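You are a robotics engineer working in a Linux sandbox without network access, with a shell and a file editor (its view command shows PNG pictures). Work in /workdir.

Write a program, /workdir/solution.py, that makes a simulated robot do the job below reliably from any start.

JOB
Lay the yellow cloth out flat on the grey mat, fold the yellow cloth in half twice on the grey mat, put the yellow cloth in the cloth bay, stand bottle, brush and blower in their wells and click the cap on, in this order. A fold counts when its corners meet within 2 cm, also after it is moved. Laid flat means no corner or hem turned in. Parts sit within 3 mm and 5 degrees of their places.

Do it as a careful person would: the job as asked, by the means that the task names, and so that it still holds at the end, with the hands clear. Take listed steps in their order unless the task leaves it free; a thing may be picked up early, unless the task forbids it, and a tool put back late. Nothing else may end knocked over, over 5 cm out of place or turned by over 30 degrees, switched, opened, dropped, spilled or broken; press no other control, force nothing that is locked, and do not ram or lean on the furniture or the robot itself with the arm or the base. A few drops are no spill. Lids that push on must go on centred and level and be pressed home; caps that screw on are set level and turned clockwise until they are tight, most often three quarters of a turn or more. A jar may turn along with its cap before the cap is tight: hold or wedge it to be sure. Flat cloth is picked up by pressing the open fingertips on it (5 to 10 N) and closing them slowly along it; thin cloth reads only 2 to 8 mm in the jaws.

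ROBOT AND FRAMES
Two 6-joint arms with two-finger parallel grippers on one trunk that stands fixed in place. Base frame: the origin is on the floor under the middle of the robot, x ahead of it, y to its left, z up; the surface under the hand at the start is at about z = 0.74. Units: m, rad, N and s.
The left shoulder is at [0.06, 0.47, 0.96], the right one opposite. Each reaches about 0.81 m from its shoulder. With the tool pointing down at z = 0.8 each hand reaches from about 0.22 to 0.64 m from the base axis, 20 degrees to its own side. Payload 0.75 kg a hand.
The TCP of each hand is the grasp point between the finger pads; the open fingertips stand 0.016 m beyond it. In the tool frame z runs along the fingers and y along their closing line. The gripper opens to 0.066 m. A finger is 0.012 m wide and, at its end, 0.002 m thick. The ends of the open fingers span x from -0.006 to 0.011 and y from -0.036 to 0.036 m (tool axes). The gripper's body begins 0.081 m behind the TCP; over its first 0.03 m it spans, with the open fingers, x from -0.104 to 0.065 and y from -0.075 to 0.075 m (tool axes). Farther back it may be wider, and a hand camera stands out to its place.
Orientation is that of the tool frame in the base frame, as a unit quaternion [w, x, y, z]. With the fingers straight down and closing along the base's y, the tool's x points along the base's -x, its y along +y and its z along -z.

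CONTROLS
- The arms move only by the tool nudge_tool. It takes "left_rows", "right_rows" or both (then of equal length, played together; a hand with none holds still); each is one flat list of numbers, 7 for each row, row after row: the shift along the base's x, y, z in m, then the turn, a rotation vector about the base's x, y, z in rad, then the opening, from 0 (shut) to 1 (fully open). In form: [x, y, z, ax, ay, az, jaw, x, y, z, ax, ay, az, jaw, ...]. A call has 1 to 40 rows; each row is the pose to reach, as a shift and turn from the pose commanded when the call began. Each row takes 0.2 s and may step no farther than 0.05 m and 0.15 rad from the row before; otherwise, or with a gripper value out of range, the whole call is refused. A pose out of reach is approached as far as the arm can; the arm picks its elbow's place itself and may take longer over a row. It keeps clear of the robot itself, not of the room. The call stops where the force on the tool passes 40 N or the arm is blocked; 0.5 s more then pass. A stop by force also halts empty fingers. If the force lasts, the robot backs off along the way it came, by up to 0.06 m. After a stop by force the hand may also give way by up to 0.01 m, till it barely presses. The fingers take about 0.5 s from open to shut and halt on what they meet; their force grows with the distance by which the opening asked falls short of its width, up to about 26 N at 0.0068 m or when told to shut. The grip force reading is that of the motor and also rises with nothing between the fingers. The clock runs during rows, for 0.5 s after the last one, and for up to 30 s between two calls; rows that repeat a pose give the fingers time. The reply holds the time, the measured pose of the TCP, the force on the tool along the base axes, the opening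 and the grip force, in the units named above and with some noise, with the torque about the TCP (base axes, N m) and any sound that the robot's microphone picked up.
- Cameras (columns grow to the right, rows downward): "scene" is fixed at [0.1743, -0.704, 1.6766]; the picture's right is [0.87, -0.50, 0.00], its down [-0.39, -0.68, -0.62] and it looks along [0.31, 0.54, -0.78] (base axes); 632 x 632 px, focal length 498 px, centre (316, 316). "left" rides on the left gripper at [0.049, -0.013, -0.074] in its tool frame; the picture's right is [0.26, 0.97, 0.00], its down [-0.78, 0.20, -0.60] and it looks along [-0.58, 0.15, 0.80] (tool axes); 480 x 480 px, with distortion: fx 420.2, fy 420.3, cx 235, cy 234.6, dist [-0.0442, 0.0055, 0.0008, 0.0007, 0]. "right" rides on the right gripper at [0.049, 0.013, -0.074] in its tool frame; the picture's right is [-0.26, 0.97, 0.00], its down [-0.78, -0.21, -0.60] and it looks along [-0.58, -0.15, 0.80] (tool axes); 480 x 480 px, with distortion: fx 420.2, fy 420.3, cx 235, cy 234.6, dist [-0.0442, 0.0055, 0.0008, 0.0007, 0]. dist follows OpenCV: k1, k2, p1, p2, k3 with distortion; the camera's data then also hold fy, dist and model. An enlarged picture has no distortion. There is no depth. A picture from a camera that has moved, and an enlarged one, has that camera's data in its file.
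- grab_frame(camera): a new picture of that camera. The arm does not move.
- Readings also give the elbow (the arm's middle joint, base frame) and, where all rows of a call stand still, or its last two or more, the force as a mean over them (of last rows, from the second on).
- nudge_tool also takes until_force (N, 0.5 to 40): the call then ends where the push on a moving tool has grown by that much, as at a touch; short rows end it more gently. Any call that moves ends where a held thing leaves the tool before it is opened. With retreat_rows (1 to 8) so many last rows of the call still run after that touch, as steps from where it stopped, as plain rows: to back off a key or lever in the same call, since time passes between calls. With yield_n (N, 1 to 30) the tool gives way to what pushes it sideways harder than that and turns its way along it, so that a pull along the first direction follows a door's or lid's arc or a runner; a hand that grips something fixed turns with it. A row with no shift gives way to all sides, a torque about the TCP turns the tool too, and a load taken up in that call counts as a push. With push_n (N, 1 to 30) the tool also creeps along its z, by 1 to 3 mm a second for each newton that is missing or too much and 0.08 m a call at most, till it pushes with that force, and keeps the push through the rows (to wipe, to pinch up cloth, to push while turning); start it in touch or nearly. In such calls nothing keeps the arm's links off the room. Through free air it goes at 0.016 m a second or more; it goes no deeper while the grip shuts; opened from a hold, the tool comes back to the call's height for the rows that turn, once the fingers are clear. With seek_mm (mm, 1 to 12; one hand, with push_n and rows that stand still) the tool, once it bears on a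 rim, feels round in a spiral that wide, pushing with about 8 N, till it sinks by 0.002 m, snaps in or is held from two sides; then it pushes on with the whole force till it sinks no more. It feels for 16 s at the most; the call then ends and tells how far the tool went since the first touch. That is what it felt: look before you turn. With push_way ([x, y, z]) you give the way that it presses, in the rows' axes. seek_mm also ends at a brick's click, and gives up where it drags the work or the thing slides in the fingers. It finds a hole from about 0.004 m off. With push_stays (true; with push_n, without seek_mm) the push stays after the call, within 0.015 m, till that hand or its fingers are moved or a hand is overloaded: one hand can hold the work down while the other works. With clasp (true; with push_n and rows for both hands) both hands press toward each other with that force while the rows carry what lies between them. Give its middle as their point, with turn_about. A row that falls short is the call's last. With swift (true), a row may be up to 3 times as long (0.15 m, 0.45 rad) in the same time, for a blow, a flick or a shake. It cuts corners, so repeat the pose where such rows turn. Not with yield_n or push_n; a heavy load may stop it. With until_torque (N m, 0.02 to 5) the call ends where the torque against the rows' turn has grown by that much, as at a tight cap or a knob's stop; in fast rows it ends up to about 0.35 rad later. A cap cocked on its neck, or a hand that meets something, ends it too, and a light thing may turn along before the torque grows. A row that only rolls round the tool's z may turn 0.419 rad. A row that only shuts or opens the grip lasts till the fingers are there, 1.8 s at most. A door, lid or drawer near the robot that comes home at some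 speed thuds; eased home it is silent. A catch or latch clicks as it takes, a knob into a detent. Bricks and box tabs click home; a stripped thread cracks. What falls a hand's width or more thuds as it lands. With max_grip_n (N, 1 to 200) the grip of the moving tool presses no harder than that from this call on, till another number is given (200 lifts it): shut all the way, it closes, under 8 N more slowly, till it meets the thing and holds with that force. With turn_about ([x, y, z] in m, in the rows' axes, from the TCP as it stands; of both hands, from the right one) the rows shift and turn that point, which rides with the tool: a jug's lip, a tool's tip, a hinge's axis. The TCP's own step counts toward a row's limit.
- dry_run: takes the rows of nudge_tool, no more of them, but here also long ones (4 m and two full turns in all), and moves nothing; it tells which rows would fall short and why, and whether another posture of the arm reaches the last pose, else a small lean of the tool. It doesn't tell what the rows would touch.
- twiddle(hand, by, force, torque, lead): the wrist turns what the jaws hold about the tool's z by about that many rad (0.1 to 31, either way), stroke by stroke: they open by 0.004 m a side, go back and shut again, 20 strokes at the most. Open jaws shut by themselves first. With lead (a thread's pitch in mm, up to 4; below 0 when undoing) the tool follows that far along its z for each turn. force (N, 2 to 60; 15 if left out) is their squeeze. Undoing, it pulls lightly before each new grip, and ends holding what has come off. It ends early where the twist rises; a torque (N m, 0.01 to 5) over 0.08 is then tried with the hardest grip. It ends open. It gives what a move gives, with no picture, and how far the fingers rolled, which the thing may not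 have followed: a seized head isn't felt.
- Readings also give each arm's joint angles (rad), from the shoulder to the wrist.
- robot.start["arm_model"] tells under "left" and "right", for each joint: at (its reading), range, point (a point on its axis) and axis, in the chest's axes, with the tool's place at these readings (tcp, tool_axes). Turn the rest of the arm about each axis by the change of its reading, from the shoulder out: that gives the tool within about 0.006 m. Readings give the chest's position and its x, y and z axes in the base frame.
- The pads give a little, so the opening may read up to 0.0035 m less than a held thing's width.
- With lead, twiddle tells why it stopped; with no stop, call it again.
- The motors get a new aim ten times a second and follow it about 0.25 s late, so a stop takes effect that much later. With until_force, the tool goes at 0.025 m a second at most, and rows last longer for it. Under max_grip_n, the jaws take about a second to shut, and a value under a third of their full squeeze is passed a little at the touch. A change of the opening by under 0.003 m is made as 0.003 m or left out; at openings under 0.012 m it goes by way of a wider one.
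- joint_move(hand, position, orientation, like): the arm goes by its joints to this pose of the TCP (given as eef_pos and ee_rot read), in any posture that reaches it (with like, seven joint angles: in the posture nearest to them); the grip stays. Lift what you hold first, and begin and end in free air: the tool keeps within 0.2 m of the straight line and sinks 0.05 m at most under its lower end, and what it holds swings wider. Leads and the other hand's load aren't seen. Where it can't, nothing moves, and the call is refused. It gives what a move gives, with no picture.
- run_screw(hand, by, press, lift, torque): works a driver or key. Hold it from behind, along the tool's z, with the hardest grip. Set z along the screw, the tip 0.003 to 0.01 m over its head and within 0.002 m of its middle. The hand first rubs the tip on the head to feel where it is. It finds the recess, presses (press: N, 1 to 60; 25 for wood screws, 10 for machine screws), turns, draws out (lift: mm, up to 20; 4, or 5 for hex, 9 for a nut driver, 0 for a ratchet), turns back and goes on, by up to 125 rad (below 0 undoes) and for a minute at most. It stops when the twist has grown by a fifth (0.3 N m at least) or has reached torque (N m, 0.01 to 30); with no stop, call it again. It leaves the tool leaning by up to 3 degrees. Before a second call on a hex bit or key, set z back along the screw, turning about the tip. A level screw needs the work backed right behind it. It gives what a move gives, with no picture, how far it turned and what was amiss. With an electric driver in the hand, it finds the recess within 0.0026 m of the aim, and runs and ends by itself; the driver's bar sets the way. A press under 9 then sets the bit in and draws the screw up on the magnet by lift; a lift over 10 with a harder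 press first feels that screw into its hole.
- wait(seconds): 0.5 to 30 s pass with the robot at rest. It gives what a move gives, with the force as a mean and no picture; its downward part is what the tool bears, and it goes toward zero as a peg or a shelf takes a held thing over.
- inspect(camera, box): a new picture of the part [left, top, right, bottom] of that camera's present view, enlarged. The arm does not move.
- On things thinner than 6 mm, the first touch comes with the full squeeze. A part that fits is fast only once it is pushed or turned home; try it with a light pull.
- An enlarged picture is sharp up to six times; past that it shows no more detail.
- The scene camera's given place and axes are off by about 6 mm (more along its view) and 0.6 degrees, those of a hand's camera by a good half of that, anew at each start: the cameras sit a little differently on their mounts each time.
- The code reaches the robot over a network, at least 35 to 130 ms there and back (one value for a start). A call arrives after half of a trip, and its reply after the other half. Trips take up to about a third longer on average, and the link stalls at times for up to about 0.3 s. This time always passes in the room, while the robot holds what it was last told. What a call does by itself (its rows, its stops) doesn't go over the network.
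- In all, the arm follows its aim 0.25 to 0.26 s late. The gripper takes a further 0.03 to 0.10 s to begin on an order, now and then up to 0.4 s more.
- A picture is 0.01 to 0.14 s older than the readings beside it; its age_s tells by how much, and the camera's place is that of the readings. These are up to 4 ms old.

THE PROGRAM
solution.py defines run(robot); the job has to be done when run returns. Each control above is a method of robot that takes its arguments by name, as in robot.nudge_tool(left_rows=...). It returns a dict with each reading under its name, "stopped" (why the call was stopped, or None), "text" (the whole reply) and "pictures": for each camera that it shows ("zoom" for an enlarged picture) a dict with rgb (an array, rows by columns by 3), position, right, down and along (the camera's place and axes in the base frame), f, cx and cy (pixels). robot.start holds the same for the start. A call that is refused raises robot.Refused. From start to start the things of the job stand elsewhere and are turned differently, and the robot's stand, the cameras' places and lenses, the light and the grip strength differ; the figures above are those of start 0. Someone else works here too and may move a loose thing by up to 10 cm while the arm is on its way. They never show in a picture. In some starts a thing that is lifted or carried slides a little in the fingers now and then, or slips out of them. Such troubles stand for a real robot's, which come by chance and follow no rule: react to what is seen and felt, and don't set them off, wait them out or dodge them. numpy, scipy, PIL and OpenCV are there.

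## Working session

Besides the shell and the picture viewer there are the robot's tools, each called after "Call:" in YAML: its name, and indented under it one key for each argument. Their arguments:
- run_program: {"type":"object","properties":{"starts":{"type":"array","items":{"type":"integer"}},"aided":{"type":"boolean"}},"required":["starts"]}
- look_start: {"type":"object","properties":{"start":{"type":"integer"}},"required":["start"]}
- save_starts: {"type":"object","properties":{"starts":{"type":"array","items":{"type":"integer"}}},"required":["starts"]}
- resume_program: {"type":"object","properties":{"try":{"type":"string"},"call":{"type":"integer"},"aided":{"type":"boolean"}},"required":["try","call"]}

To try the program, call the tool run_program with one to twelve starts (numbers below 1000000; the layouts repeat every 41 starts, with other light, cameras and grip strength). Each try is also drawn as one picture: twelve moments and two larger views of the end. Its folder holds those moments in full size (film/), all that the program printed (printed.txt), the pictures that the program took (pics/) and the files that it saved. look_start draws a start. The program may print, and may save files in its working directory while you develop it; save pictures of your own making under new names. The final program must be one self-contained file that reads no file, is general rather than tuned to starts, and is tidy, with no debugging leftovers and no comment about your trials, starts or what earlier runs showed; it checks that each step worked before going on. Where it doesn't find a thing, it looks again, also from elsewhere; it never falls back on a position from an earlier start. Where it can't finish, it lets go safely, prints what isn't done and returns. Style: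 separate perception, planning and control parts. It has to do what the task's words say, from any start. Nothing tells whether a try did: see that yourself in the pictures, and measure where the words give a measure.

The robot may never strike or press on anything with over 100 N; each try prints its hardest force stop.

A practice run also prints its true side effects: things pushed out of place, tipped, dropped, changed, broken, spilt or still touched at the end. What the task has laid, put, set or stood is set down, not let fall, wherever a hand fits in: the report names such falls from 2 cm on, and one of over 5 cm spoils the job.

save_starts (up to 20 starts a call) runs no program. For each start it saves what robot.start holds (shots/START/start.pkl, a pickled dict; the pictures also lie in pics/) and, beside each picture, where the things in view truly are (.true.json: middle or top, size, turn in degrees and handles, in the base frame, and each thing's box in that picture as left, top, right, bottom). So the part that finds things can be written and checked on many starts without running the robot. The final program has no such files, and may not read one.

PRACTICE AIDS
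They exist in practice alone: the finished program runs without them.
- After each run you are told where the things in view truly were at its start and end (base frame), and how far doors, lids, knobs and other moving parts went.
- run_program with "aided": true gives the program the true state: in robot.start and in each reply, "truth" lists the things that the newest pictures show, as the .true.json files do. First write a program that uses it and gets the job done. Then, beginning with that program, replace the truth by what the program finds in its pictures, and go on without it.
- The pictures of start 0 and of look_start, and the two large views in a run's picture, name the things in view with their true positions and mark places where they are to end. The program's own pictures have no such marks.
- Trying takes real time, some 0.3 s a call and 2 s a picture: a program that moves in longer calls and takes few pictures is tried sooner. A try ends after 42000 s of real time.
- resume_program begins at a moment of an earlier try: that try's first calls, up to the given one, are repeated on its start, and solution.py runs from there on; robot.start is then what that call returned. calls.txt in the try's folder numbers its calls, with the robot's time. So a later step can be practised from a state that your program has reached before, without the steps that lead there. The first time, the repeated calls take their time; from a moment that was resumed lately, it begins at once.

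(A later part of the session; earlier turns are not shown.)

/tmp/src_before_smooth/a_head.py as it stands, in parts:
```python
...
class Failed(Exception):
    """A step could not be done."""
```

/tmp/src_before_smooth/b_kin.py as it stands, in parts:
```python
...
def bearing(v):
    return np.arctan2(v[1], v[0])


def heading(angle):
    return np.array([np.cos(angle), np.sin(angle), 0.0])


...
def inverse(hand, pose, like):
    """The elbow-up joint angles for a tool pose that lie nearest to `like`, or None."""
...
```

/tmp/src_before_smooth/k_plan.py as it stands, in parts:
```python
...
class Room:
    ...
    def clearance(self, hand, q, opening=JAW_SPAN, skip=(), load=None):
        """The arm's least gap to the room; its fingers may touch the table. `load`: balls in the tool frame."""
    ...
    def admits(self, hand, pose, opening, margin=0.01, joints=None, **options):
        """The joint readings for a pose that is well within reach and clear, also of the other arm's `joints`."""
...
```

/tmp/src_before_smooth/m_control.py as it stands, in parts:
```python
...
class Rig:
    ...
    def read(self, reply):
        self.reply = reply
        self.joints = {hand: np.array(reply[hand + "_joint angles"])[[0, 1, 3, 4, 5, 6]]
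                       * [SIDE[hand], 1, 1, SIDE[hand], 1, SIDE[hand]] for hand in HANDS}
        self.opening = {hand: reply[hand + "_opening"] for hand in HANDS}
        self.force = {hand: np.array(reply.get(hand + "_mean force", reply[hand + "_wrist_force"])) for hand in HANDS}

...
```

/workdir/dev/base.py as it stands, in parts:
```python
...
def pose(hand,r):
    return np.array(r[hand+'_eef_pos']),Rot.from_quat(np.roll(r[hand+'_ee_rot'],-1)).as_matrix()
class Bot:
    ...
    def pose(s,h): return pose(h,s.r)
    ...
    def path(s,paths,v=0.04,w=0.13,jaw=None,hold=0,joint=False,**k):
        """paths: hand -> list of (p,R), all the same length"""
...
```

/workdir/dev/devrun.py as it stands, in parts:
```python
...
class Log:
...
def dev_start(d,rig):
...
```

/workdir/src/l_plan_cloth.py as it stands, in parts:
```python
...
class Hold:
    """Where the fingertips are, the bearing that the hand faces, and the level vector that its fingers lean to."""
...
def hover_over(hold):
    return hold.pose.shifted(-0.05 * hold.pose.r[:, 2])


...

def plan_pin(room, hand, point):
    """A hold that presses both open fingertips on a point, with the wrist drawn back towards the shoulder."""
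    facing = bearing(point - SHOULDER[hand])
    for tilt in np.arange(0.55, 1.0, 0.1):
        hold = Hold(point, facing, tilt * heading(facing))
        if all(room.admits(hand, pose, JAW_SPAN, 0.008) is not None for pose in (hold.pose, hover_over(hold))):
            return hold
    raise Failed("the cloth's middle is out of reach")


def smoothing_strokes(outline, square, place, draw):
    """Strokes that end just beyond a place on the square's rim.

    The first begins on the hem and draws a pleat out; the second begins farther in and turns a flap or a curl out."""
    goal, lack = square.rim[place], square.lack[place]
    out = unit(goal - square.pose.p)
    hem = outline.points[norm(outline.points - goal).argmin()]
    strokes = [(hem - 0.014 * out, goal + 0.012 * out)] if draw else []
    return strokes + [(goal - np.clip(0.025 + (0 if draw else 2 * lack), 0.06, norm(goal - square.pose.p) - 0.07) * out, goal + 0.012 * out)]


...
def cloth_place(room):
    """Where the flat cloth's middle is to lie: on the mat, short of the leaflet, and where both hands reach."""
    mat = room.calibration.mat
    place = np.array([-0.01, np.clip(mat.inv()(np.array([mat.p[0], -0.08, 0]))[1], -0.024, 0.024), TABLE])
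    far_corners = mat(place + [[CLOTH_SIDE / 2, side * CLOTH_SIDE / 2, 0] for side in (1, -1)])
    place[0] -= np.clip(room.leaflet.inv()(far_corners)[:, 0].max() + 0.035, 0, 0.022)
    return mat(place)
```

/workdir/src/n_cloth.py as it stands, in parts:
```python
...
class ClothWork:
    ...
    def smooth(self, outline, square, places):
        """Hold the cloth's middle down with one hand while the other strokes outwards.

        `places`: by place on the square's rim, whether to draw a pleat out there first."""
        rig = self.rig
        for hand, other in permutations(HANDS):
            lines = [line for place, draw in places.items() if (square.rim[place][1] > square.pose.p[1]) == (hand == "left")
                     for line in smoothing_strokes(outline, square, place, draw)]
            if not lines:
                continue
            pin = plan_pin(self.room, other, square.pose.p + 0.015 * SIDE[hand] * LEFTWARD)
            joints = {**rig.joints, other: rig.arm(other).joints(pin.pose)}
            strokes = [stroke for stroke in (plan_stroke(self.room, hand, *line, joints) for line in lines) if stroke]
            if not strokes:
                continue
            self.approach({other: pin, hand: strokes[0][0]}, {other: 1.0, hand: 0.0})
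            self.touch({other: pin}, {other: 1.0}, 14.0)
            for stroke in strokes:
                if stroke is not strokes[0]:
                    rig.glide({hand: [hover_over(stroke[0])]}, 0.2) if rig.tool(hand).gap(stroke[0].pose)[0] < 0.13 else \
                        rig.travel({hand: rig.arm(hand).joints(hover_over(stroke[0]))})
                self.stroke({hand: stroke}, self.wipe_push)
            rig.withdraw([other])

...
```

```bash
cd /workdir; cat src/d_cloth.py; for f in runner jobs lib devrun mock summ; do echo "#### $f"; cat dev/$f.py; done; cat /tmp/smoke.py
```

```text
# ======================================================================================================
# Perception: the leaflet and the cloth
# ======================================================================================================
def ground_grid(corner, shape, cell, z):
    return at_height(np.asarray(corner) + cell * np.stack(np.indices(shape), -1), z)


def top_view(view, ground, arms):
    """The colours that a picture has at these points, and where it shows them unhidden by the robot."""
    pixels = view.project(ground)
    clear = view.shows(ground, 2) & (sample(robot_mask(view, arms).astype(np.float32), pixels) < 0.01)
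    return sample(view.colours(), pixels), clear


def find_leaflet(views, calibration):
    """The frame at the middle of the leaflet's foot, with x into the leaflet; None if it is not seen."""
    cell, corner, shape = 0.005, np.array([-0.05, -0.6]), (120, 240)
    ground = calibration.mat(ground_grid(corner, shape, cell, TABLE))
    white, seen = np.zeros(shape, np.float32), np.zeros(shape, np.float32)
    for view in views:
        colours, clear = top_view(view, ground, calibration.arm)
        table = table_colour(colours[clear])
        if table is not None:
            red, blue, light = (colours - table).transpose(2, 0, 1)
            white += clear & (red > 0.1) & (blue < -0.1) & (blue > -0.6) & (light > 0.05)
            seen += clear
    white /= np.maximum(seen, 1)
    local = ground_grid(-cell * np.array([20, 52]), (41, 105), cell, 0.0)
    best = (0.25, None)
    for yaw in np.radians(np.arange(-24, 25, 1.0)):
        x, y = (local @ rot_z(yaw))[..., :2].transpose(2, 0, 1)
        pattern = np.where((x > -0.02) & (x < 0.015) & (np.abs(y) < LEAFLET_HALF + 0.03), -1.0, 0.0)
        pattern[(x > 0) & (x < 0.015) & (np.abs(y) < LEAFLET_HALF)] = 1
        scores = cv2.matchTemplate(white, pattern.astype(np.float32), cv2.TM_CCORR) / (pattern > 0).sum()
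        if scores.max() > best[0]:
            index = np.array(np.unravel_index(scores.argmax(), scores.shape))
            best = (scores.max(), calibration.mat @ Pose(at_height(corner + cell * (index + [20, 52]), 0.0), rot_z(yaw)))
    return best[1]


class Tip:
    """A point where the cloth's outline turns sharply; `angles` are taken over 12, 30 and 70 mm of the outline."""

    def __init__(self, index, point, out, angles):
        self.index, self.point, self.out, self.angles = index, point, out, angles
        near, middle, far = np.degrees(angles)
        self.square = near < 125 and abs(middle - 90) < 22 and far > 65
        sharp = np.clip((150 - near) / 45, 0.1, 1)
        self.score = sharp * np.clip((135 - middle) / 35, 0.05, 1) * np.clip((150 - far) / 50, 0.2, 1)


class Outline:
    """The cloth's outline on a level plane: what is yellow in every picture that shows it."""
    CELL, CORNER, SHAPE = 0.002, np.array([0.17, -0.75]), (360, 720)

    def __init__(self, views, calibration, z=TABLE + 0.002):
        ground = ground_grid(self.CORNER, self.SHAPE, self.CELL, z)
        on_table = calibration.mat.inv()(ground)[..., 0] > -MAT_HALF - 0.018
        seen, cloth, vivid = np.zeros(self.SHAPE, bool), on_table, np.zeros(self.SHAPE, bool)
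        for view in views:
            colours, clear = top_view(view, ground, calibration.arm)
            red, blue = colours[..., 0], colours[..., 1]
            yellow = (blue < -0.36) & (red > -0.08) & (red < 0.45)
            seen, cloth, vivid = seen | clear, cloth & (yellow | ~clear), vivid | (clear & yellow & (blue < -0.7))
        labels, count = ndimage.label(ndimage.binary_closing(cloth & seen))
        sizes = ndimage.sum(vivid, labels, np.arange(1, count + 1))
        self.found = count > 0 and sizes.max() > 25
        if not self.found:
            return
        self.mask = ndimage.binary_fill_holes(labels == sizes.argmax() + 1)
        self.area = self.mask.sum() * self.CELL ** 2
        self.centre = ground[self.mask].mean(0)
        contours = cv2.findContours(self.mask.astype(np.uint8), cv2.RETR_EXTERNAL, cv2.CHAIN_APPROX_NONE)[0]
        cells = max(contours, key=len)[:, 0, ::-1]
        rim = ndimage.gaussian_filter1d(cells.astype(float), 0.8, axis=0, mode="wrap")
        lengths = np.r_[0, np.cumsum(norm(np.diff(np.vstack([rim, rim[:1]]), axis=0)))]
        rim = resample(np.vstack([rim, rim[:1]]), np.interp(np.arange(0, lengths[-1], 1.0), lengths, np.arange(len(lengths))))
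        self.known = ~ndimage.binary_dilation(~seen, iterations=3)[tuple(np.round(rim).astype(int).T)]
        self.points = at_height(self.CORNER + self.CELL * rim, TABLE)
        self.angles = [self.inner_angles(reach) for reach in (0.012, 0.03, 0.07)]
        self.tips = self.find_tips()

    def inner_angles(self, reach):
        steps = int(round(reach / self.CELL))
        back, on = (unit(np.roll(self.points, s, 0) - self.points) for s in (steps, -steps))
        return np.arctan2(np.cross(on, back)[:, 2], (on * back).sum(1)) % (2 * np.pi), back, on

    def tip_at(self, index):
        _, back, on = self.angles[1]
        return Tip(index, self.points[index], -unit(back[index] + on[index]), [angles[0][index] for angles in self.angles])

    def find_tips(self):
        near, middle, _ = (angles[0] for angles in self.angles)
        turn = near + 0.5 * middle
        clear = ndimage.minimum_filter1d(self.known, 7, mode="wrap")
        peaks = (turn == ndimage.minimum_filter1d(turn, 17, mode="wrap")) & (near < 2.55) & (middle < 2.6) & clear
        return [self.tip_at(index) for index in np.flatnonzero(peaks)]

    def tip_near(self, point):
        """The best tip near a point, or else the nearest place on the outline."""
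        near = [tip for tip in self.tips if norm(tip.point - at_height(point, TABLE)) < 0.04]
        return max(near, key=lambda tip: tip.score) if near else self.tip_at(norm(self.points - point).argmin())

    def gaps(self):
        """The middle of each stretch of the outline that no picture showed, the longest first."""
        labels, count = ndimage.label(~self.known)
        stretches = sorted((self.points[labels == k + 1] for k in range(count)), key=len, reverse=True)
        return [stretch.mean(0) for stretch in stretches if len(stretch) > 4]

    def between(self, a, b):
        """The outline from tip a to tip b, counter-clockwise."""
        return np.roll(self.points, -a.index, 0)[:(b.index - a.index) % len(self.points) + 1]


class Sheet:
    """Four straight edges fitted to an outline. Corners: near right, far right, far left, near left."""

    def __init__(self, outline):
        points = outline.points[outline.known]
        box = at_height(cv2.boxPoints(cv2.minAreaRect(points[:, :2].astype(np.float32))), TABLE)
        corners = box[np.argsort([bearing(corner - box.mean(0)) for corner in box])]
        for _ in range(3):
            starts, ways = corners, unit(np.roll(corners, -1, 0) - corners)
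            offsets = np.einsum("nkj,kj->nk", points[:, None] - starts, np.cross(ways, UP))
            owner, lines = np.abs(offsets).argmin(1), []
            for k in range(4):
                side = points[owner == k] if (owner == k).sum() > 5 else np.roll(corners, -k, 0)[:2]
                vx, vy, x, y = cv2.fitLine((side[:, :2] * 1000).astype(np.float32), cv2.DIST_HUBER, 1.5, 0.01, 0.001)[:, 0]
                lines.append(np.cross([x / 1000, y / 1000, 1], [vx, vy, 0]))
            meetings = np.cross(np.roll(lines, 1, 0), lines)
            if np.abs(meetings[:, 2]).min() > 0.5:
                corners = at_height(meetings[:, :2] / meetings[:, 2:], TABLE)
        self.corners, self.centre = corners, corners.mean(0)
        self.sides = norm(np.roll(corners, -1, 0) - corners)  # right, far, left, near
        self.across = unit(corners[2] + corners[3] - corners[0] - corners[1])
        self.ahead = np.cross(self.across, UP)
        self.ragged = np.abs(offsets).min(1).max()  # the outline's largest departure from the edges
        self.blunt = np.array([norm(points - corner).min() for corner in corners])  # what each corner lacks

    def size_error(self, deep, wide):
        return np.abs(self.sides - [deep, wide, deep, wide]).max()


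class Square:
    """The square that the whole cloth would cover, laid along as much of the outline as it can be."""

    def __init__(self, outline, trusted=np.zeros(3)):
        """The edge that faces the direction `trusted` is preferred."""
        points, best = outline.points[outline.known] - outline.centre, (-np.inf,)
        middles = np.arange(-0.08, 0.08, 0.001)
        for yaw in np.radians(np.arange(-45, 45, 1.0)):
            axes, support, middle = rot_z(yaw).T[:2], 0.0, outline.centre
            for axis in axes:
                along = points @ axis - middles[:, None]
                beyond = np.abs(along) - CLOTH_SIDE / 2 + 0.002
                scores = (np.exp(-(beyond / 0.005) ** 2) * (1 + 0.3 * np.sign(along) * (axis @ trusted))
                          - np.clip(beyond / 0.008 - 1, 0, 1)).sum(1)
                support, middle = support + scores.max(), middle + middles[scores.argmax()] * axis
            best = max(best, (support, yaw, middle), key=lambda option: option[0])
        self.support = best[0] * outline.CELL / (4 * CLOTH_SIDE)  # the share of its rim that the outline follows
        self.pose = Pose(at_height(best[2], TABLE), rot_z(best[1]))
        self.corners = self.pose(CLOTH_SIDE / 2 * np.array([[-1, -1, 0], [1, -1, 0], [1, 1, 0], [-1, 1, 0]]))
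        self.rim = np.linspace(self.corners, np.roll(self.corners, -1, 0), 16, endpoint=False).transpose(1, 0, 2).reshape(-1, 3)
        self.lack = norm(self.rim[:, None] - outline.points).min(1)  # how far each place on the rim is from the cloth
#### runner
import sys; sys.path.insert(0,'/workdir/dev')
from devrun import *
def run(robot):
    seed=seed_of(); name=None
    for f in sorted(glob.glob(f'/workdir/queue/{seed}_*.py')):
        try: os.rename(f,f+'.taken'); name=f; break
        except OSError: pass
    code=open(name+'.taken').read() if name else open('/workdir/queue/all.py').read()
    open('job.py','w').write(code); print(name,time.strftime('%X'))
    d=Log(robot); rig=Rig(robot); G=dict(globals(),d=d,rig=rig,robot=robot,seed=seed,rng=np.random.default_rng(seed))
    try: exec(compile(open('/workdir/dev/jobs.py').read(),'jobs.py','exec'),G); exec(compile(code,'job.py','exec'),G)
    except Exception as e:
        d.P('ERR',[(f.filename.split("/")[-1],f.lineno) for f in traceback.extract_tb(sys.exc_info()[2])[1:] if 'devrun' not in f.filename],repr(e))
    finally: d.save()
#### jobs
def begin(src=None):
    global w
    dev_start(d,rig) if src is None else dev_resume(d,rig,src)
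    robot.rig=rig; w=d.work=ClothWork(rig); watch_cloth(d)
    if src is not None: w.middle=at_height(d.cloth()[0].mean(0),TABLE)
    w.rounds=20; w.wipe_push=3.
    w.v1=dict(flips=(0,np.pi),jaw=(.55,.55),push=6,rows=4,wider=0,keep=0,travel=.175,trail=.45,inset=(.011,.011),lead=0.008)
    w.v2=dict(rotate=0,flips=(0,np.pi),jaw=(1.,1.),push=8,rows=6,wider=0,keep=1,travel=.16,trail=.45,inset=(.02,.012),lead=0.003); w.v3=dict(jaw=.8,low=.05)
def rel():
    C=d.cloth()[0]; return r3(C-C.mean(0)*[1,1,0]-[0,0,TABLE])
def f1(o=None):
    o=o or w.outline(); d.stage='f1'; w.fold_first(Sheet(o)); o=w.outline(distance=.38); d.P('f1',sorted(misses(d.cloth()[0]))[:2],d.n); return o
def f2(o=None):
    o=o or w.outline(distance=.38); d.stage='f2'; w.fold_second(Sheet(o)); o=w.outline(distance=.3); d.P('f2',max(misses(d.cloth()[0])),rel(),d.n); return o
def st(o=None):
    o=o or w.outline(distance=.3); d.stage='st'; w.stow(Sheet(o)); o=w.outline(['right'],.3,BAY_FLOOR+.004); d.P('st',max(misses(d.cloth()[0])),rel(),r3(rig.calibration.case.inv()(d.cloth()[0]).mean(0))); return o
#### lib
import os,glob,pickle,sys,json
os.environ.setdefault('OMP_NUM_THREADS','1'); os.environ.setdefault('OPENBLAS_NUM_THREADS','1')
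for _f in sorted(glob.glob('/workdir/src/*.py')): exec(compile(open(_f).read(),_f,'exec'))
np.set_printoptions(precision=4,suppress=True,linewidth=170)
from montage import montage
def rd_joints(r):
    return {h:np.array(r[h+'_joint angles'])[[0,1,3,4,5,6]]*[SIDE[h],1,1,SIDE[h],1,SIDE[h]] for h in HANDS}
def mkview(cam,pic,r): return View(cam,pic,rd_joints(r),{h:r[h+'_opening'] for h in HANDS})
def shot(i):
    s=pickle.load(open(f'/workdir/shots/{i}/start.pkl','rb')); T={}
    for c in ['scene','left','right']:
        for x in json.load(open(f'/workdir/shots/{i}/pics/000_{c}.true.json'))['things']: T[x['name']]=x
    return {c:mkview(c,s['pictures'][c],s) for c in s['pictures']},T
SHOTS=list(range(46))+[82,83,1000,2001]
def load_log(run):
    L=pickle.load(open(f'/workdir/runs/{run}/log.pkl','rb'))
    for e in L:
        v=View.__new__(View); v.__dict__.update(e['view']); v.pose=Pose(*v.pose); v.read=Pose(*v.read); e['v']=v
    return L
def load_cal(seed):
    rough,err,cov,bay,pic,_=pickle.load(open(f'/workdir/dev/cal_{seed}.pkl','rb')); cal=Calibration(rough[:3],rough[3:]); cal.adopt(err); cal.covariance=cov; cal.bay=bay; return cal
#### devrun
"""logging harness around src"""
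import sys,time,traceback; sys.path.insert(0,'/workdir/dev')
from exp import *
import lib
class Log:
    def __init__(s,robot):
        s.robot=robot; s.truth={}; s.L=[]; s.t0=time.time(); s.f=open('log.txt','w'); s.g=open('trace.txt','w'); s.clock=0; s.n=0; s.stage='start'; s.rig=None; s.events=[]
        s.note(robot.start)
        for n in ('nudge_tool','wait','grab_frame','inspect'):
            def wrapf(f):
                def g(**k):
                    r=f(**k); s.n+=1; s.note(r); s.trace(k,r); return r
                return g
            setattr(robot,n,wrapf(getattr(robot,n)))
        look=Rig.look
        def look2(rig,cam,box=None):
            v=look(rig,cam,box); s.L.append(dict(v=v,stage=s.stage,n=s.n,clock=s.clock,truth=dict(s.truth))); return v
        Rig.look=look2
    def note(s,r):
        s.clock=r.get('clock',s.clock)
        for t in r.get('truth') or []: s.truth[t['name']]=t
        if r.get('stopped'): s.p('STOP',r['stopped'])
    def trace(s,k,r):
        if 'left_wrist_force' in r: print(s.n,'%.1f'%s.clock,{a:(len(b)//7 if a.endswith('rows') else b) for a,b in k.items()},*[(h[0],r3(r[h+'_eef_pos']),[round(x) for x in r[h+'_wrist_force']],r[h+'_opening']) for h in HANDS],r.get('stopped') or '',file=s.g,flush=True)
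    def p(s,*a): print('[%d %.0f]'%(s.n,s.clock),' '.join(map(str,a)).replace('np.float64','').replace('np.True_','True').replace('np.False_','False'),file=s.f,flush=True)
    def P(s,*a): s.p(*a); print('[%.0f]'%s.clock,*a)
    def mine(s,p): return s.rig.calibration.case(np.array(p)-np.r_[s.bay,0])
    def cloth(s):
        t=s.truth['yellow cloth']; return s.mine(t['own_corners']),t['lies_open']
    def wrap(s,cls,name,after=None,before=None):
        f=getattr(cls,name)
        def g(self,*a,**k):
            if before: before(self,*a,**k)
            try: r=f(self,*a,**k)
            except Exception as e: s.p(name,'raised',repr(e)); raise
            if after: after(self,r,*a,**k)
            return r
        setattr(cls,name,g)
    def zoom(s,c,r=.3):
        v=s.scene; px=v.project(c); h=min(r*v.focal[0]/norm(c-v.pose.p),315); px=np.clip(px,h,631-h)
        return s.rig.look('scene',[px[0]-h,px[1]-h,px[0]+h,px[1]+h])
    def save(s):
        out=[]
        for e in s.L:
            d=e['v'].__dict__.copy(); d['pose']=(d['pose'].p,d['pose'].r); d['read']=(d['read'].p,d['read'].r); d['rgb']=cv2.imencode('.png',d['rgb'])[1].tobytes()
            out.append({**{k:v for k,v in e.items() if k!='v'},'view':d})
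        cal=s.rig.calibration; lf=s.rig.room.leaflet
        pickle.dump(dict(L=out,cal=(cal.rough,cal.errors,cal.covariance),bay=getattr(s,'bay',None),events=s.events,leaflet=(lf.p,lf.r)),open('dev.pkl','wb'))
        print('real',round(time.time()-s.t0))
def load_dev(run):
    D=pickle.load(open(f'/workdir/runs/{run}/dev.pkl','rb'))
    cal=Calibration(D['cal'][0][:3],D['cal'][0][3:]); cal.adopt(D['cal'][1]); cal.covariance=D['cal'][2]; D['cal']=cal
    for e in D['L']:
        v=View.__new__(View); v.__dict__.update(e['view']); v.pose=Pose(*v.pose); v.read=Pose(*v.read); v.rgb=cv2.imdecode(np.frombuffer(v.rgb,np.uint8),1); e['v']=v
    D['mine']=lambda p: cal.case(np.array(p)-np.r_[D['bay'],0])
    return D
def dev_start(d,rig):
    robot=d.robot; d.rig=rig
    V={c:rig.view(c,p) for c,p in robot.start['pictures'].items()}
    cal=rig.calibration=Calibration(*find_fixtures(list(V.values()),{h:rig.arm(h) for h in HANDS})); rig.room=Room(cal)
    cal.add(V['scene']); d.scene=V['scene']; d.bay=np.array(d.truth['cloth bay']['top'][:2])
    for h in HANDS: cal.add_fingers(V[h]); cal.add(V[h])
    views=list(V.values())
    for R,L in [((-.05,0,0,-.5,0,.42),(0,.12,0,-.3,0,.42)),((-.1,.15,.5,-.1,.3,.36),(.0,.1,.5,.2,-.5,.33)),((0,0,-.7,0,-.3,.3),(-.05,.1,-.5,.1,.6,.3)),((0,.3,.3,.2,-.6,.3),(0,.2,-.2,-.2,-.3,.4))]:
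        g={'right':plan_view(rig.room,'right',cal.case([R[0],R[1],TABLE]),R[5],None,*R[2:5])}
        g['left']=plan_view(rig.room,'left',cal.mat([L[0],L[1],TABLE]),L[5],{**rig.joints,**g} if g['right'] is not None else None,*L[2:5])
        g={h:q for h,q in g.items() if q is not None}
        rig.travel(g,hold=1)
        for h in g: views.append(rig.look(h)); cal.add(views[-1])
    lf=find_leaflet(views,cal)
    if lf is not None: rig.room.leaflet,rig.room.leaflet_half=lf,LEAFLET_HALF+.02
    d.p('doubt',[round(cal.doubt(h,cal.mat([0,.1*-SIDE[h],.78]))*1000,1) for h in HANDS],'leaflet',None if lf is None else (r3(cal.mat.inv()(lf.p)),round(np.degrees(bearing(lf.r[:,0])))))
    true_parts(d)
def watch_cloth(d):
    def state(): C,o=d.cloth(); return r3(C),o
    def held(w): 
        C=d.cloth()[0]; return {h[0]:(int(norm(C-w.rig.tip(h)).argmin()),r3(norm(C-w.rig.tip(h)).min()),r3(w.rig.tip(h)),w.rig.opening[h]) for h in w.held}
    def after_outline(w,o,*a,**k):
        C,op=d.cloth(); d.events.append(dict(kind='outline',stage=d.stage,n=d.n,points=o.points,known=o.known,centre=o.centre,area=o.area,C=C,open=op,tips=[(t.index,t.point,t.out,t.angles) for t in o.tips]))
        d.p('outline area %.2f'%(o.area/CLOTH_SIDE**2),state(),[(round(t.score,2),int(norm(C-t.point).argmin()),r3(norm((C-t.point)[:,:2]).min())) for t in o.tips if t.score>.2])
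        if o.area>.2*CLOTH_SIDE**2 and (o.area>.85*CLOTH_SIDE**2 or d.stage!='spread'):
            sh=Sheet(o); d.p('   sheet',r3(sh.sides),'ragged',r3(sh.ragged),'blunt',r3(sh.blunt),'true sides',r3(norm(C-np.roll(C,-1,0))))
    d.wrap(ClothWork,'outline',after_outline)
    d.wrap(ClothWork,'pinch',lambda w,r,*a,**k:d.p('pinched',held(w),state()),lambda w,holds,jaws,*a,**k:d.p('pinch',{h[0]:(r3(x.tip),round(x.facing,2),round(norm(x.lean),2),jaws[h]) for h,x in holds.items()},state()))
    d.wrap(ClothWork,'carry',lambda w,r,*a,**k:d.p('carried',held(w),state()))
    d.wrap(ClothWork,'stretch',lambda w,r,*a,**k:d.p('stretched',r3(r),held(w)))
    d.wrap(ClothWork,'release',lambda w,r,*a,**k:d.p('released',state()))
    def laid(w,r,*a,**k): d.p('variant',{a:round(float(b),3) for a,b in getattr(w,'v',{}).items()}); w.v={}
    d.wrap(ClothWork,'spread_once',laid)
    d.wrap(ClothWork,'shift',lambda w,r,*a,**k:d.p('shifted',state()))
    def sm(w,o,q,places): d.p('smooth',{int(k):(bool(v),r3(q.lack[k])) for k,v in places.items()},'support %.2f'%q.support,r3(q.corners[:,:2]))
    d.wrap(ClothWork,'smooth',None,sm)
    def pre(w,S,push): w.C0=d.cloth()[0]
    def stroked(w,r,S,push):
        C,op=d.cloth()
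        for h,(a,b) in S.items():
            k=norm(C-b.tip).argmin(); u=unit(b.tip-a.tip); f=lambda c:r3([(c-b.tip)@u+.012,(c-b.tip)@np.cross(UP,u),c[2]-TABLE])
            d.p('stroke',h[0],r3(a.tip[:2]),r3(b.tip[:2]),'lean %.1f'%norm(a.lean),'c%d'%k,f(w.C0[k]),'->',f(C[k]),'others',r3(np.delete(norm(C-w.C0),k)),op)
    d.wrap(ClothWork,'stroke',stroked,pre)
    d.wrap(ClothWork,'pinch_edge',lambda w,r,*a,**k:d.p('pinched',held(w),state()),lambda w,*a:d.p('pinch edge',state()))
    def hang(rig,r,*a,**k):
        if d.work.held: d.p('hang',held(d.work),state()); d.zoom(np.mean([rig.tip(h) for h in d.work.held],0)-.1*UP,.27)
    d.wrap(Rig,'wait',hang)
def misses(C):
    D=norm(C[:,None]-C[None]); return r3(D[np.triu_indices(4,1)])

def dev_resume(d,rig,run):
    """take the calibration of an earlier try"""
    d.rig=rig
    if isinstance(run,int): cal=load_cal(run); d.bay=cal.bay; pic=pickle.load(open(f'/workdir/dev/cal_{run}.pkl','rb'))[4]; lf=None
    else: D=load_dev(run); cal=D['cal']; d.bay=D['bay']; lf=Pose(*D['leaflet']); pic=pickle.load(open(f'/workdir/shots/{int(run.split("start")[1])}/start.pkl','rb'))['pictures']['scene']
    rig.calibration=cal; rig.room=Room(cal); d.scene=rig.view('scene',pic)
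    for h in HANDS:
        if d.robot.start[h+'_grasp_force']>5: rig.jaw[h]=0.
    if lf is not None: rig.room.leaflet,rig.room.leaflet_half=lf,LEAFLET_HALF+.02
    rig.look('scene'); true_parts(d)
#### mock
"""kinematic stand-in for the robot: python mock.py START [file]"""
import sys,os,runpy; from copy import deepcopy; sys.path.insert(0,'/workdir/dev')
from lib import *
class Mock:
    class Refused(Exception): pass
    def __init__(s,seed):
        s.start=pickle.load(open(f'/workdir/shots/{seed}/start.pkl','rb')); V,s.T=shot(seed)
        s.start['truth']=list(s.T.values()); s.r={k:v for k,v in s.start.items() if k!='pictures'}
        s.q=rd_joints(s.start); s.held={}; s.t=0; s.n=0
        for h in HANDS: s.r[h+'_opening']=.066
    def reply(s,pics=None):
        r=dict(s.r); r['clock']=s.t; r['stopped']=None; r['pictures']=pics or {}; r['truth']=deepcopy(list(s.T.values())); s.n+=1
        for h in HANDS:
            q=s.q[h]*[SIDE[h],1,1,SIDE[h],1,SIDE[h]]; r[h+'_joint angles']=list(np.insert(q,2,0))
        return r
    def nudge_tool(s,**k):
        n=0
        for h in HANDS:
            if h+'_rows' not in k: continue
            rows=np.array(k[h+'_rows']).reshape(-1,7); assert 1<=len(rows)<=40; assert n in (0,len(rows)); n=len(rows)
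            P0=forward(h,s.q[h]); last=P0
            for row in rows:
                P=Pose(P0.p+row[:3],rot_exp(row[3:6])@P0.r); g=last.gap(P); assert g[0]<=.0505 and g[1]<=.151,('row too long',g); last=P
                q=inverse(h,P,s.q[h])
                if q is not None: s.q[h]=q
                else: print('mock: out of reach',h,P.p)
            C=s.T['yellow cloth']['own_corners']; tip=forward(h,s.q[h])(TIP)
            if rows[-1,6]<.02 and h not in s.held: s.held[h]=int(norm(np.array(C)-tip).argmin())
            if rows[-1,6]>.1: s.held.pop(h,None)
            if h in s.held: C[s.held[h]]=list(tip)
            s.r[h+'_opening']=max(.066*rows[-1,6],.003)
        s.t+=n*.2+.5
        return s.reply()
    def wait(s,seconds): s.t+=seconds; return s.reply()
    def grab_frame(s,camera):
        p=dict(s.start['pictures'][camera]); 
        if camera!='scene':
            P=forward(camera,s.q[camera])@CAMERA_MOUNT[camera]; p.update(position=P.p,right=P.r[:,0],down=P.r[:,1],along=P.r[:,2],rgb=p['rgb']*0+90)
            v=View(camera,p,s.q,None)
            if getattr(s,"rig",None): v.pose=s.rig.calibration.camera_pose(v)
            img=np.ascontiguousarray(p['rgb']); C=np.array(s.poly if getattr(s,'poly',None) is not None else s.T['yellow cloth']['own_corners']); C=at_height(C,TABLE); C=C[np.argsort([bearing(c-C.mean(0)) for c in C])]
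            pts=np.vstack([np.linspace(a,b,12) for a,b in zip(C,np.roll(C,-1,0))]); fill(img,v.project(pts),(200,170,30)); p['rgb']=img
        return s.reply({camera:p})
    def inspect(s,camera,box): return Mock.grab_frame(s,camera)
if __name__=='__main__':
    import traceback
    for seed in sys.argv[1].split(','):
        d=f'/tmp/mock_start{seed}'; os.makedirs(d,exist_ok=True); os.chdir(d); m=Mock(int(seed)); os.environ['MOCK']='1'
        print('== start',seed)
        try: runpy.run_path(sys.argv[2] if len(sys.argv)>2 else '/workdir/solution.py')['run'](m)
        except Exception: print([(f.filename.split("/")[-1],f.lineno) for f in traceback.extract_tb(sys.exc_info()[2])[1:]],repr(sys.exc_info()[1]))
        print('sim',round(m.t),'calls',m.n)
#### summ
import sys,re,glob
for f in sorted(glob.glob(f'/workdir/runs/{sys.argv[1]}_start*/log.txt'),key=lambda f:int(f.split('start')[1].split('/')[0])):
    out=[]; 
    for l in open(f):
        m=re.match(r'\[(\d+) (\d+)\] (\w+)(.*)',l)
        if not m: continue
        n,t,k,rest=m.groups()
        if k=='outline': out.append('(%s)'%re.search(r'\]\], ([\d.]+)\)',rest).group(1))
        elif k=='pinched': out.append('p'+''.join('%s%s:%s'%x for x in re.findall(r"'(\w)': \((\d), (\d+)",rest)))
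        elif k=='variant':
            v=eval(rest); out.append('L[%s]'%''.join([c for c,ok in (('h',v.get('hem')),('f',v.get('flip')),('s',v['slack']>.01),('t',v['trail']),('q',v['speed']>.2),('o',v['outward']),('S',v.get('square')),('+',v.get('way',0)>0),('-',v.get('way',0)<0)) if ok]))
        elif k=='drawn': out.append('D')
        elif k=='stretched': out.append('str'+rest.split()[0])
        elif 'raised' in rest and k in('spread_once','draw_out'): out.append('X:'+rest.split("'")[1][:14])
        elif k=='spread': break
    print(f.split('start')[1].split('/')[0],' '.join(out))
import sys; sys.path.insert(0,'/workdir/dev')
from devrun import *
def run(robot):
    d=Log(robot); rig=Rig(robot); G=dict(globals(),d=d,rig=rig,robot=robot,seed=2)
    exec(compile(open('/workdir/dev/jobs.py').read(),'jobs.py','exec'),G)
    exec('''
begin(); m=cloth_place(rig.room); sq=lambda a,b,c=0:[m+[a,.156,0],m+[a,-.156,0],m+[b,-.156,0],m+[b+c,.156,0]]
robot.poly=sq(.156,-.12); w.middle=m; T=time.time()
def lap(n):
    global T; print(n,round(robot.t),'cpu %.1f'%(time.time()-T)); T=time.time()
o=w.outline(); q=Square(o,AHEAD); lap('look'); w.smooth(o,q,{48:1,32:0,0:1,16:0}); lap('smooth')
robot.poly=sq(.12,-.17); o=w.outline(); q=Square(o,AHEAD); w.shift(q,o); lap('shift')
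robot.poly=sq(.156,-.156); o=w.outline(); q=Square(o,AHEAD); w.worn=[q.corners[0],q.corners[3]]; w.spread_once(o,q); lap('relay'); w.fold_first(Sheet(o)); lap('f1')
x=rig.calibration.mat.p[0]-.03
for r in (0,1):
    robot.poly=[[x+.156,-.01,0],[x-.156,-.01,0],[x-.156,-.165,0],[x+.156,-.165,0]]; w.v2['rotate']=r; o=w.outline(distance=.38); w.fold_second(Sheet(o)); lap('f2')
robot.poly=[[x+.1,.02,0],[x-.056,.02,0],[x-.056,-.13,0],[x+.1,-.13,0]]; st(); lap('st')
''',G)
```

```bash
cd /workdir; python - <<'E'
import re
p='src/l_plan_cloth.py'; s=open(p).read()
old=s[s.index('def plan_pin('):s.index('def smoothing_strokes')]
new='''def plan_pin(room, hand, middle):
    """A hold that presses both open fingertips on the cloth near its middle, with the wrist drawn back."""
    for back, tilt in product((0.02, 0.045, 0.07, 0.1), np.arange(0.55, 1.0, 0.08)):
        point = middle - back * SIDE[hand] * LEFTWARD
        facing = bearing(point - SHOULDER[hand])
        hold = Hold(point, facing, tilt * heading(facing))
        if all(room.admits(hand, pose, JAW_SPAN, 0.008) is not None for pose in (hold.pose, hover_over(hold))):
            return hold
    raise Failed("the cloth's middle is out of reach")


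'''
s=s.replace(old,new); open(p,'w').write(s)
p='src/n_cloth.py'; s=open(p).read()
s=s.replace("plan_pin(self.room, other, square.pose.p + 0.015 * SIDE[hand] * LEFTWARD)","plan_pin(self.room, other, square.pose.p)")
open(p,'w').write(s)
E
cd dev; time python mock.py 2,3,7,10,11,13 /tmp/smoke.py 2>&1 | cut -c1-200 | grep -v '^\['; grep -h 'stroke\|smooth' /tmp/mock_start2/log.txt | cut -c1-160
```

```text
== start 2
look 16 cpu 0.6
sim 16 calls 15
== start 3
look 15 cpu 0.8
sim 15 calls 15
== start 7
look 17 cpu 1.0
smooth 97 cpu 0.9
shift 116 cpu 1.6
relay 146 cpu 1.6
f1 173 cpu 0.9
f2 204 cpu 1.3
f2 236 cpu 1.5
st 269 cpu 2.7
sim 269 calls 184
== start 10
look 17 cpu 1.0
sim 17 calls 17
== start 11
look 16 cpu 0.9
sim 16 calls 15
== start 13
look 16 cpu 0.6
sim 16 calls 15
[15 16] smooth {48: (True, 38), 32: (False, 4), 0: (True, 38), 16: (False, 3)} support 0.76 [[322, -248], [637, -248], [637, 67], [322, 67]]
[15 16] smooth raised Failed("the cloth's middle is out of reach")
[15 16] smooth {48: (True, 38), 32: (False, 5), 0: (True, 38), 16: (False, 6)} support 0.75 [[302, -237], [617, -237], [617, 78], [302, 78]]
[15 16] smooth raised Failed("the cloth's middle is out of reach")
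[15 16] smooth {48: (True, 37), 32: (False, 4), 0: (True, 39), 16: (False, 5)} support 0.76 [[319, -205], [634, -205], [634, 110], [319, 110]]
[15 16] stroke l [366, 95] [311, 118] lean 0.0 c1 [-99, -61, 1] -> [-99, -61, 1] others [0, 0, 0] 0.24
[15 16] stroke l [362, 68] [311, 118] lean 0.0 c1 [-69, -98, 1] -> [-69, -98, 1] others [0, 0, 0] 0.24
[15 16] stroke l [592, 68] [643, 118] lean 0.6 c3 [-8, 149, 12] -> [-8, 149, 12] others [0, 0, 0] 0.24
[15 16] stroke r [368, -192] [311, -214] lean 0.1 c2 [-270, -140, 2] -> [-270, -140, 2] others [0, 0, 0] 0.24
[15 16] stroke r [362, -163] [311, -214] lean 0.0 c2 [-303, -11, 2] -> [-303, -11, 2] others [0, 0, 0] 0.24
[15 16] stroke r [592, -163] [643, -214] lean 0.4 c2 [-234, 80, 2] -> [-234, 80, 2] others [0, 0, 0] 0.24
[15 16] stroke l [571, 80] [608, 80] lean 0.6 c2 [-70, -63, 2] -> [-70, -63, 2] others [0, 0, 0] 0.24
[15 16] stroke r [570, -177] [606, -177] lean 0.2 c2 [-70, 194, 2] -> [-70, 194, 2] others [0, 0, 0] 0.24
[15 16] smooth {48: (True, 38), 32: (False, 3), 0: (True, 38), 16: (False, 4)} support 0.76 [[262, -237], [577, -237], [577, 78], [262, 78]]
[15 16] smooth raised Failed("the cloth's middle is out of reach")
[15 16] smooth {48: (True, 38), 32: (False, 5), 0: (True, 39), 16: (False, 5)} support 0.76 [[294, -260], [609, -260], [609, 55], [294, 55]]
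[15 16] smooth raised Failed("the cloth's middle is out of reach")
[15 16] smooth {48: (True, 38), 32: (False, 5), 0: (True, 38), 16: (False, 4)} support 0.77 [[316, -253], [631, -253], [631, 62], [316, 62]]
[15 16] smooth raised Failed("the cloth's middle is out of reach")
real	0m36.087s
user	0m35.268s
sys	0m1.162s
```

```bash
cd /workdir/dev; cat > /tmp/t.py <<'E'
import sys; sys.path.insert(0,'/workdir/dev')
from devrun import *
def run(robot):
    d=Log(robot); rig=Rig(robot); dev_start(d,rig); room=rig.room; m=cloth_place(room); print(m, room.leaflet.p)
    for hand in HANDS:
      for back in (.02,.07):
        for tilt in np.arange(.2,1.,.1):
            point = m - back * SIDE[hand] * LEFTWARD
            facing = bearing(point - SHOULDER[hand]); hold = Hold(point, facing, tilt * heading(facing))
            out=[]
            for pose in (hold.pose,hover_over(hold)):
                q=inverse(hand,pose,EASY_POSTURE)
                out.append(None if q is None else (q.round(2)[[1,2,4]],round(room.clearance(hand,q,JAW_SPAN),3), room.admits(hand,pose,JAW_SPAN,.008) is not None))
            print(hand,back,round(tilt,1),out)
E
python mock.py 2 /tmp/t.py | cut -c1-200
```

```text
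== start 2
[ 0.4801 -0.0909  0.74  ] [0.7352 0.0501 0.    ]
left 0.02 0.2 [None, None]
left 0.02 0.3 [None, None]
left 0.02 0.4 [(array([1.35, 0.31, 1.08]), np.float64(0.063), False), (array([1.07, 0.71, 0.95]), np.float64(0.109), False)]
left 0.02 0.5 [(array([1.17, 0.71, 0.76]), np.float64(0.055), False), (array([0.97, 0.97, 0.71]), np.float64(0.099), True)]
left 0.02 0.6 [(array([1.09, 0.91, 0.54]), np.float64(0.046), False), (array([0.9 , 1.15, 0.49]), np.float64(0.087), True)]
left 0.02 0.7 [(array([1.05, 1.05, 0.34]), np.float64(0.036), True), (array([0.86, 1.29, 0.29]), np.float64(0.074), False)]
left 0.02 0.8 [(array([1.02, 1.16, 0.16]), np.float64(0.025), False), (array([0.84, 1.41, 0.09]), np.float64(0.06), False)]
left 0.02 0.9 [(array([ 1.02,  1.24, -0.02]), np.float64(0.015), False), (array([ 0.84,  1.5 , -0.09]), np.float64(0.045), False)]
left 0.07 0.2 [None, (array([1.15, 0.5 , 1.28]), np.float64(0.12), False)]
left 0.07 0.3 [(array([1.14, 0.7 , 0.99]), np.float64(0.069), False), (array([0.98, 0.86, 1.  ]), np.float64(0.117), True)]
left 0.07 0.4 [(array([1.05, 0.92, 0.77]), np.float64(0.063), True), (array([0.89, 1.08, 0.77]), np.float64(0.109), True)]
left 0.07 0.5 [(array([0.99, 1.08, 0.57]), np.float64(0.055), True), (array([0.82, 1.26, 0.56]), np.float64(0.098), True)]
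left 0.07 0.6 [(array([0.95, 1.21, 0.38]), np.float64(0.045), True), (array([0.78, 1.4 , 0.37]), np.float64(0.087), True)]
left 0.07 0.7 [(array([0.92, 1.32, 0.2 ]), np.float64(0.036), False), (array([0.75, 1.52, 0.17]), np.float64(0.074), False)]
left 0.07 0.8 [(array([0.91, 1.4 , 0.03]), np.float64(0.025), False), (array([ 0.74,  1.62, -0.02]), np.float64(0.06), False)]
left 0.07 0.9 [(array([ 0.92,  1.47, -0.15]), np.float64(0.014), False), (array([ 0.75,  1.69, -0.2 ]), np.float64(0.045), False)]
right 0.02 0.2 [(array([0.84, 1.31, 0.79]), np.float64(0.072), True), (array([0.72, 1.36, 0.86]), np.float64(0.121), True)]
right 0.02 0.3 [(array([0.79, 1.44, 0.62]), np.float64(0.069), True), (array([0.65, 1.51, 0.68]), np.float64(0.117), True)]
right 0.02 0.4 [(array([0.75, 1.55, 0.45]), np.float64(0.062), True), (array([0.6 , 1.64, 0.5 ]), np.float64(0.108), True)]
right 0.02 0.5 [(array([0.72, 1.64, 0.27]), np.float64(0.054), False), (array([0.57, 1.76, 0.31]), np.float64(0.098), True)]
right 0.02 0.6 [(array([0.71, 1.73, 0.1 ]), np.float64(0.045), False), (array([0.55, 1.87, 0.13]), np.float64(0.086), False)]
right 0.02 0.7 [(array([ 0.71,  1.81, -0.07]), np.float64(0.035), False), (array([ 0.54,  1.96, -0.06]), np.float64(0.073), False)]
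right 0.02 0.8 [(array([ 0.72,  1.87, -0.24]), np.float64(0.025), False), (array([ 0.55,  2.04, -0.25]), np.float64(0.06), False)]
right 0.02 0.9 [(array([ 0.74,  1.92, -0.41]), np.float64(0.014), False), (array([ 0.58,  2.1 , -0.44]), np.float64(0.045), False)]
right 0.07 0.2 [(array([0.75, 1.49, 0.7 ]), np.float64(0.072), True), (array([0.62, 1.54, 0.78]), np.float64(0.121), True)]
right 0.07 0.3 [(array([0.71, 1.6 , 0.53]), np.float64(0.069), True), (array([0.57, 1.67, 0.6 ]), np.float64(0.117), True)]
right 0.07 0.4 [(array([0.68, 1.7 , 0.36]), np.float64(0.062), True), (array([0.52, 1.79, 0.42]), np.float64(0.105), True)]
right 0.07 0.5 [(array([0.65, 1.79, 0.19]), np.float64(0.054), False), (array([0.49, 1.9 , 0.24]), np.float64(0.093), False)]
right 0.07 0.6 [(array([0.65, 1.87, 0.02]), np.float64(0.045), False), (array([0.48, 2.  , 0.06]), np.float64(0.082), False)]
right 0.07 0.7 [(array([ 0.65,  1.94, -0.15]), np.float64(0.035), False), (array([ 0.48,  2.09, -0.13]), np.float64(0.072), False)]
right 0.07 0.8 [(array([ 0.66,  2.  , -0.32]), np.float64(0.025), False), (array([ 0.5 ,  2.16, -0.32]), np.float64(0.051), False)]
right 0.07 0.9 [(array([ 0.69,  2.05, -0.5 ]), np.float64(0.014), False), (array([ 0.54,  2.22, -0.52]), np.float64(0.03), False)]
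sim 13 calls 12
```

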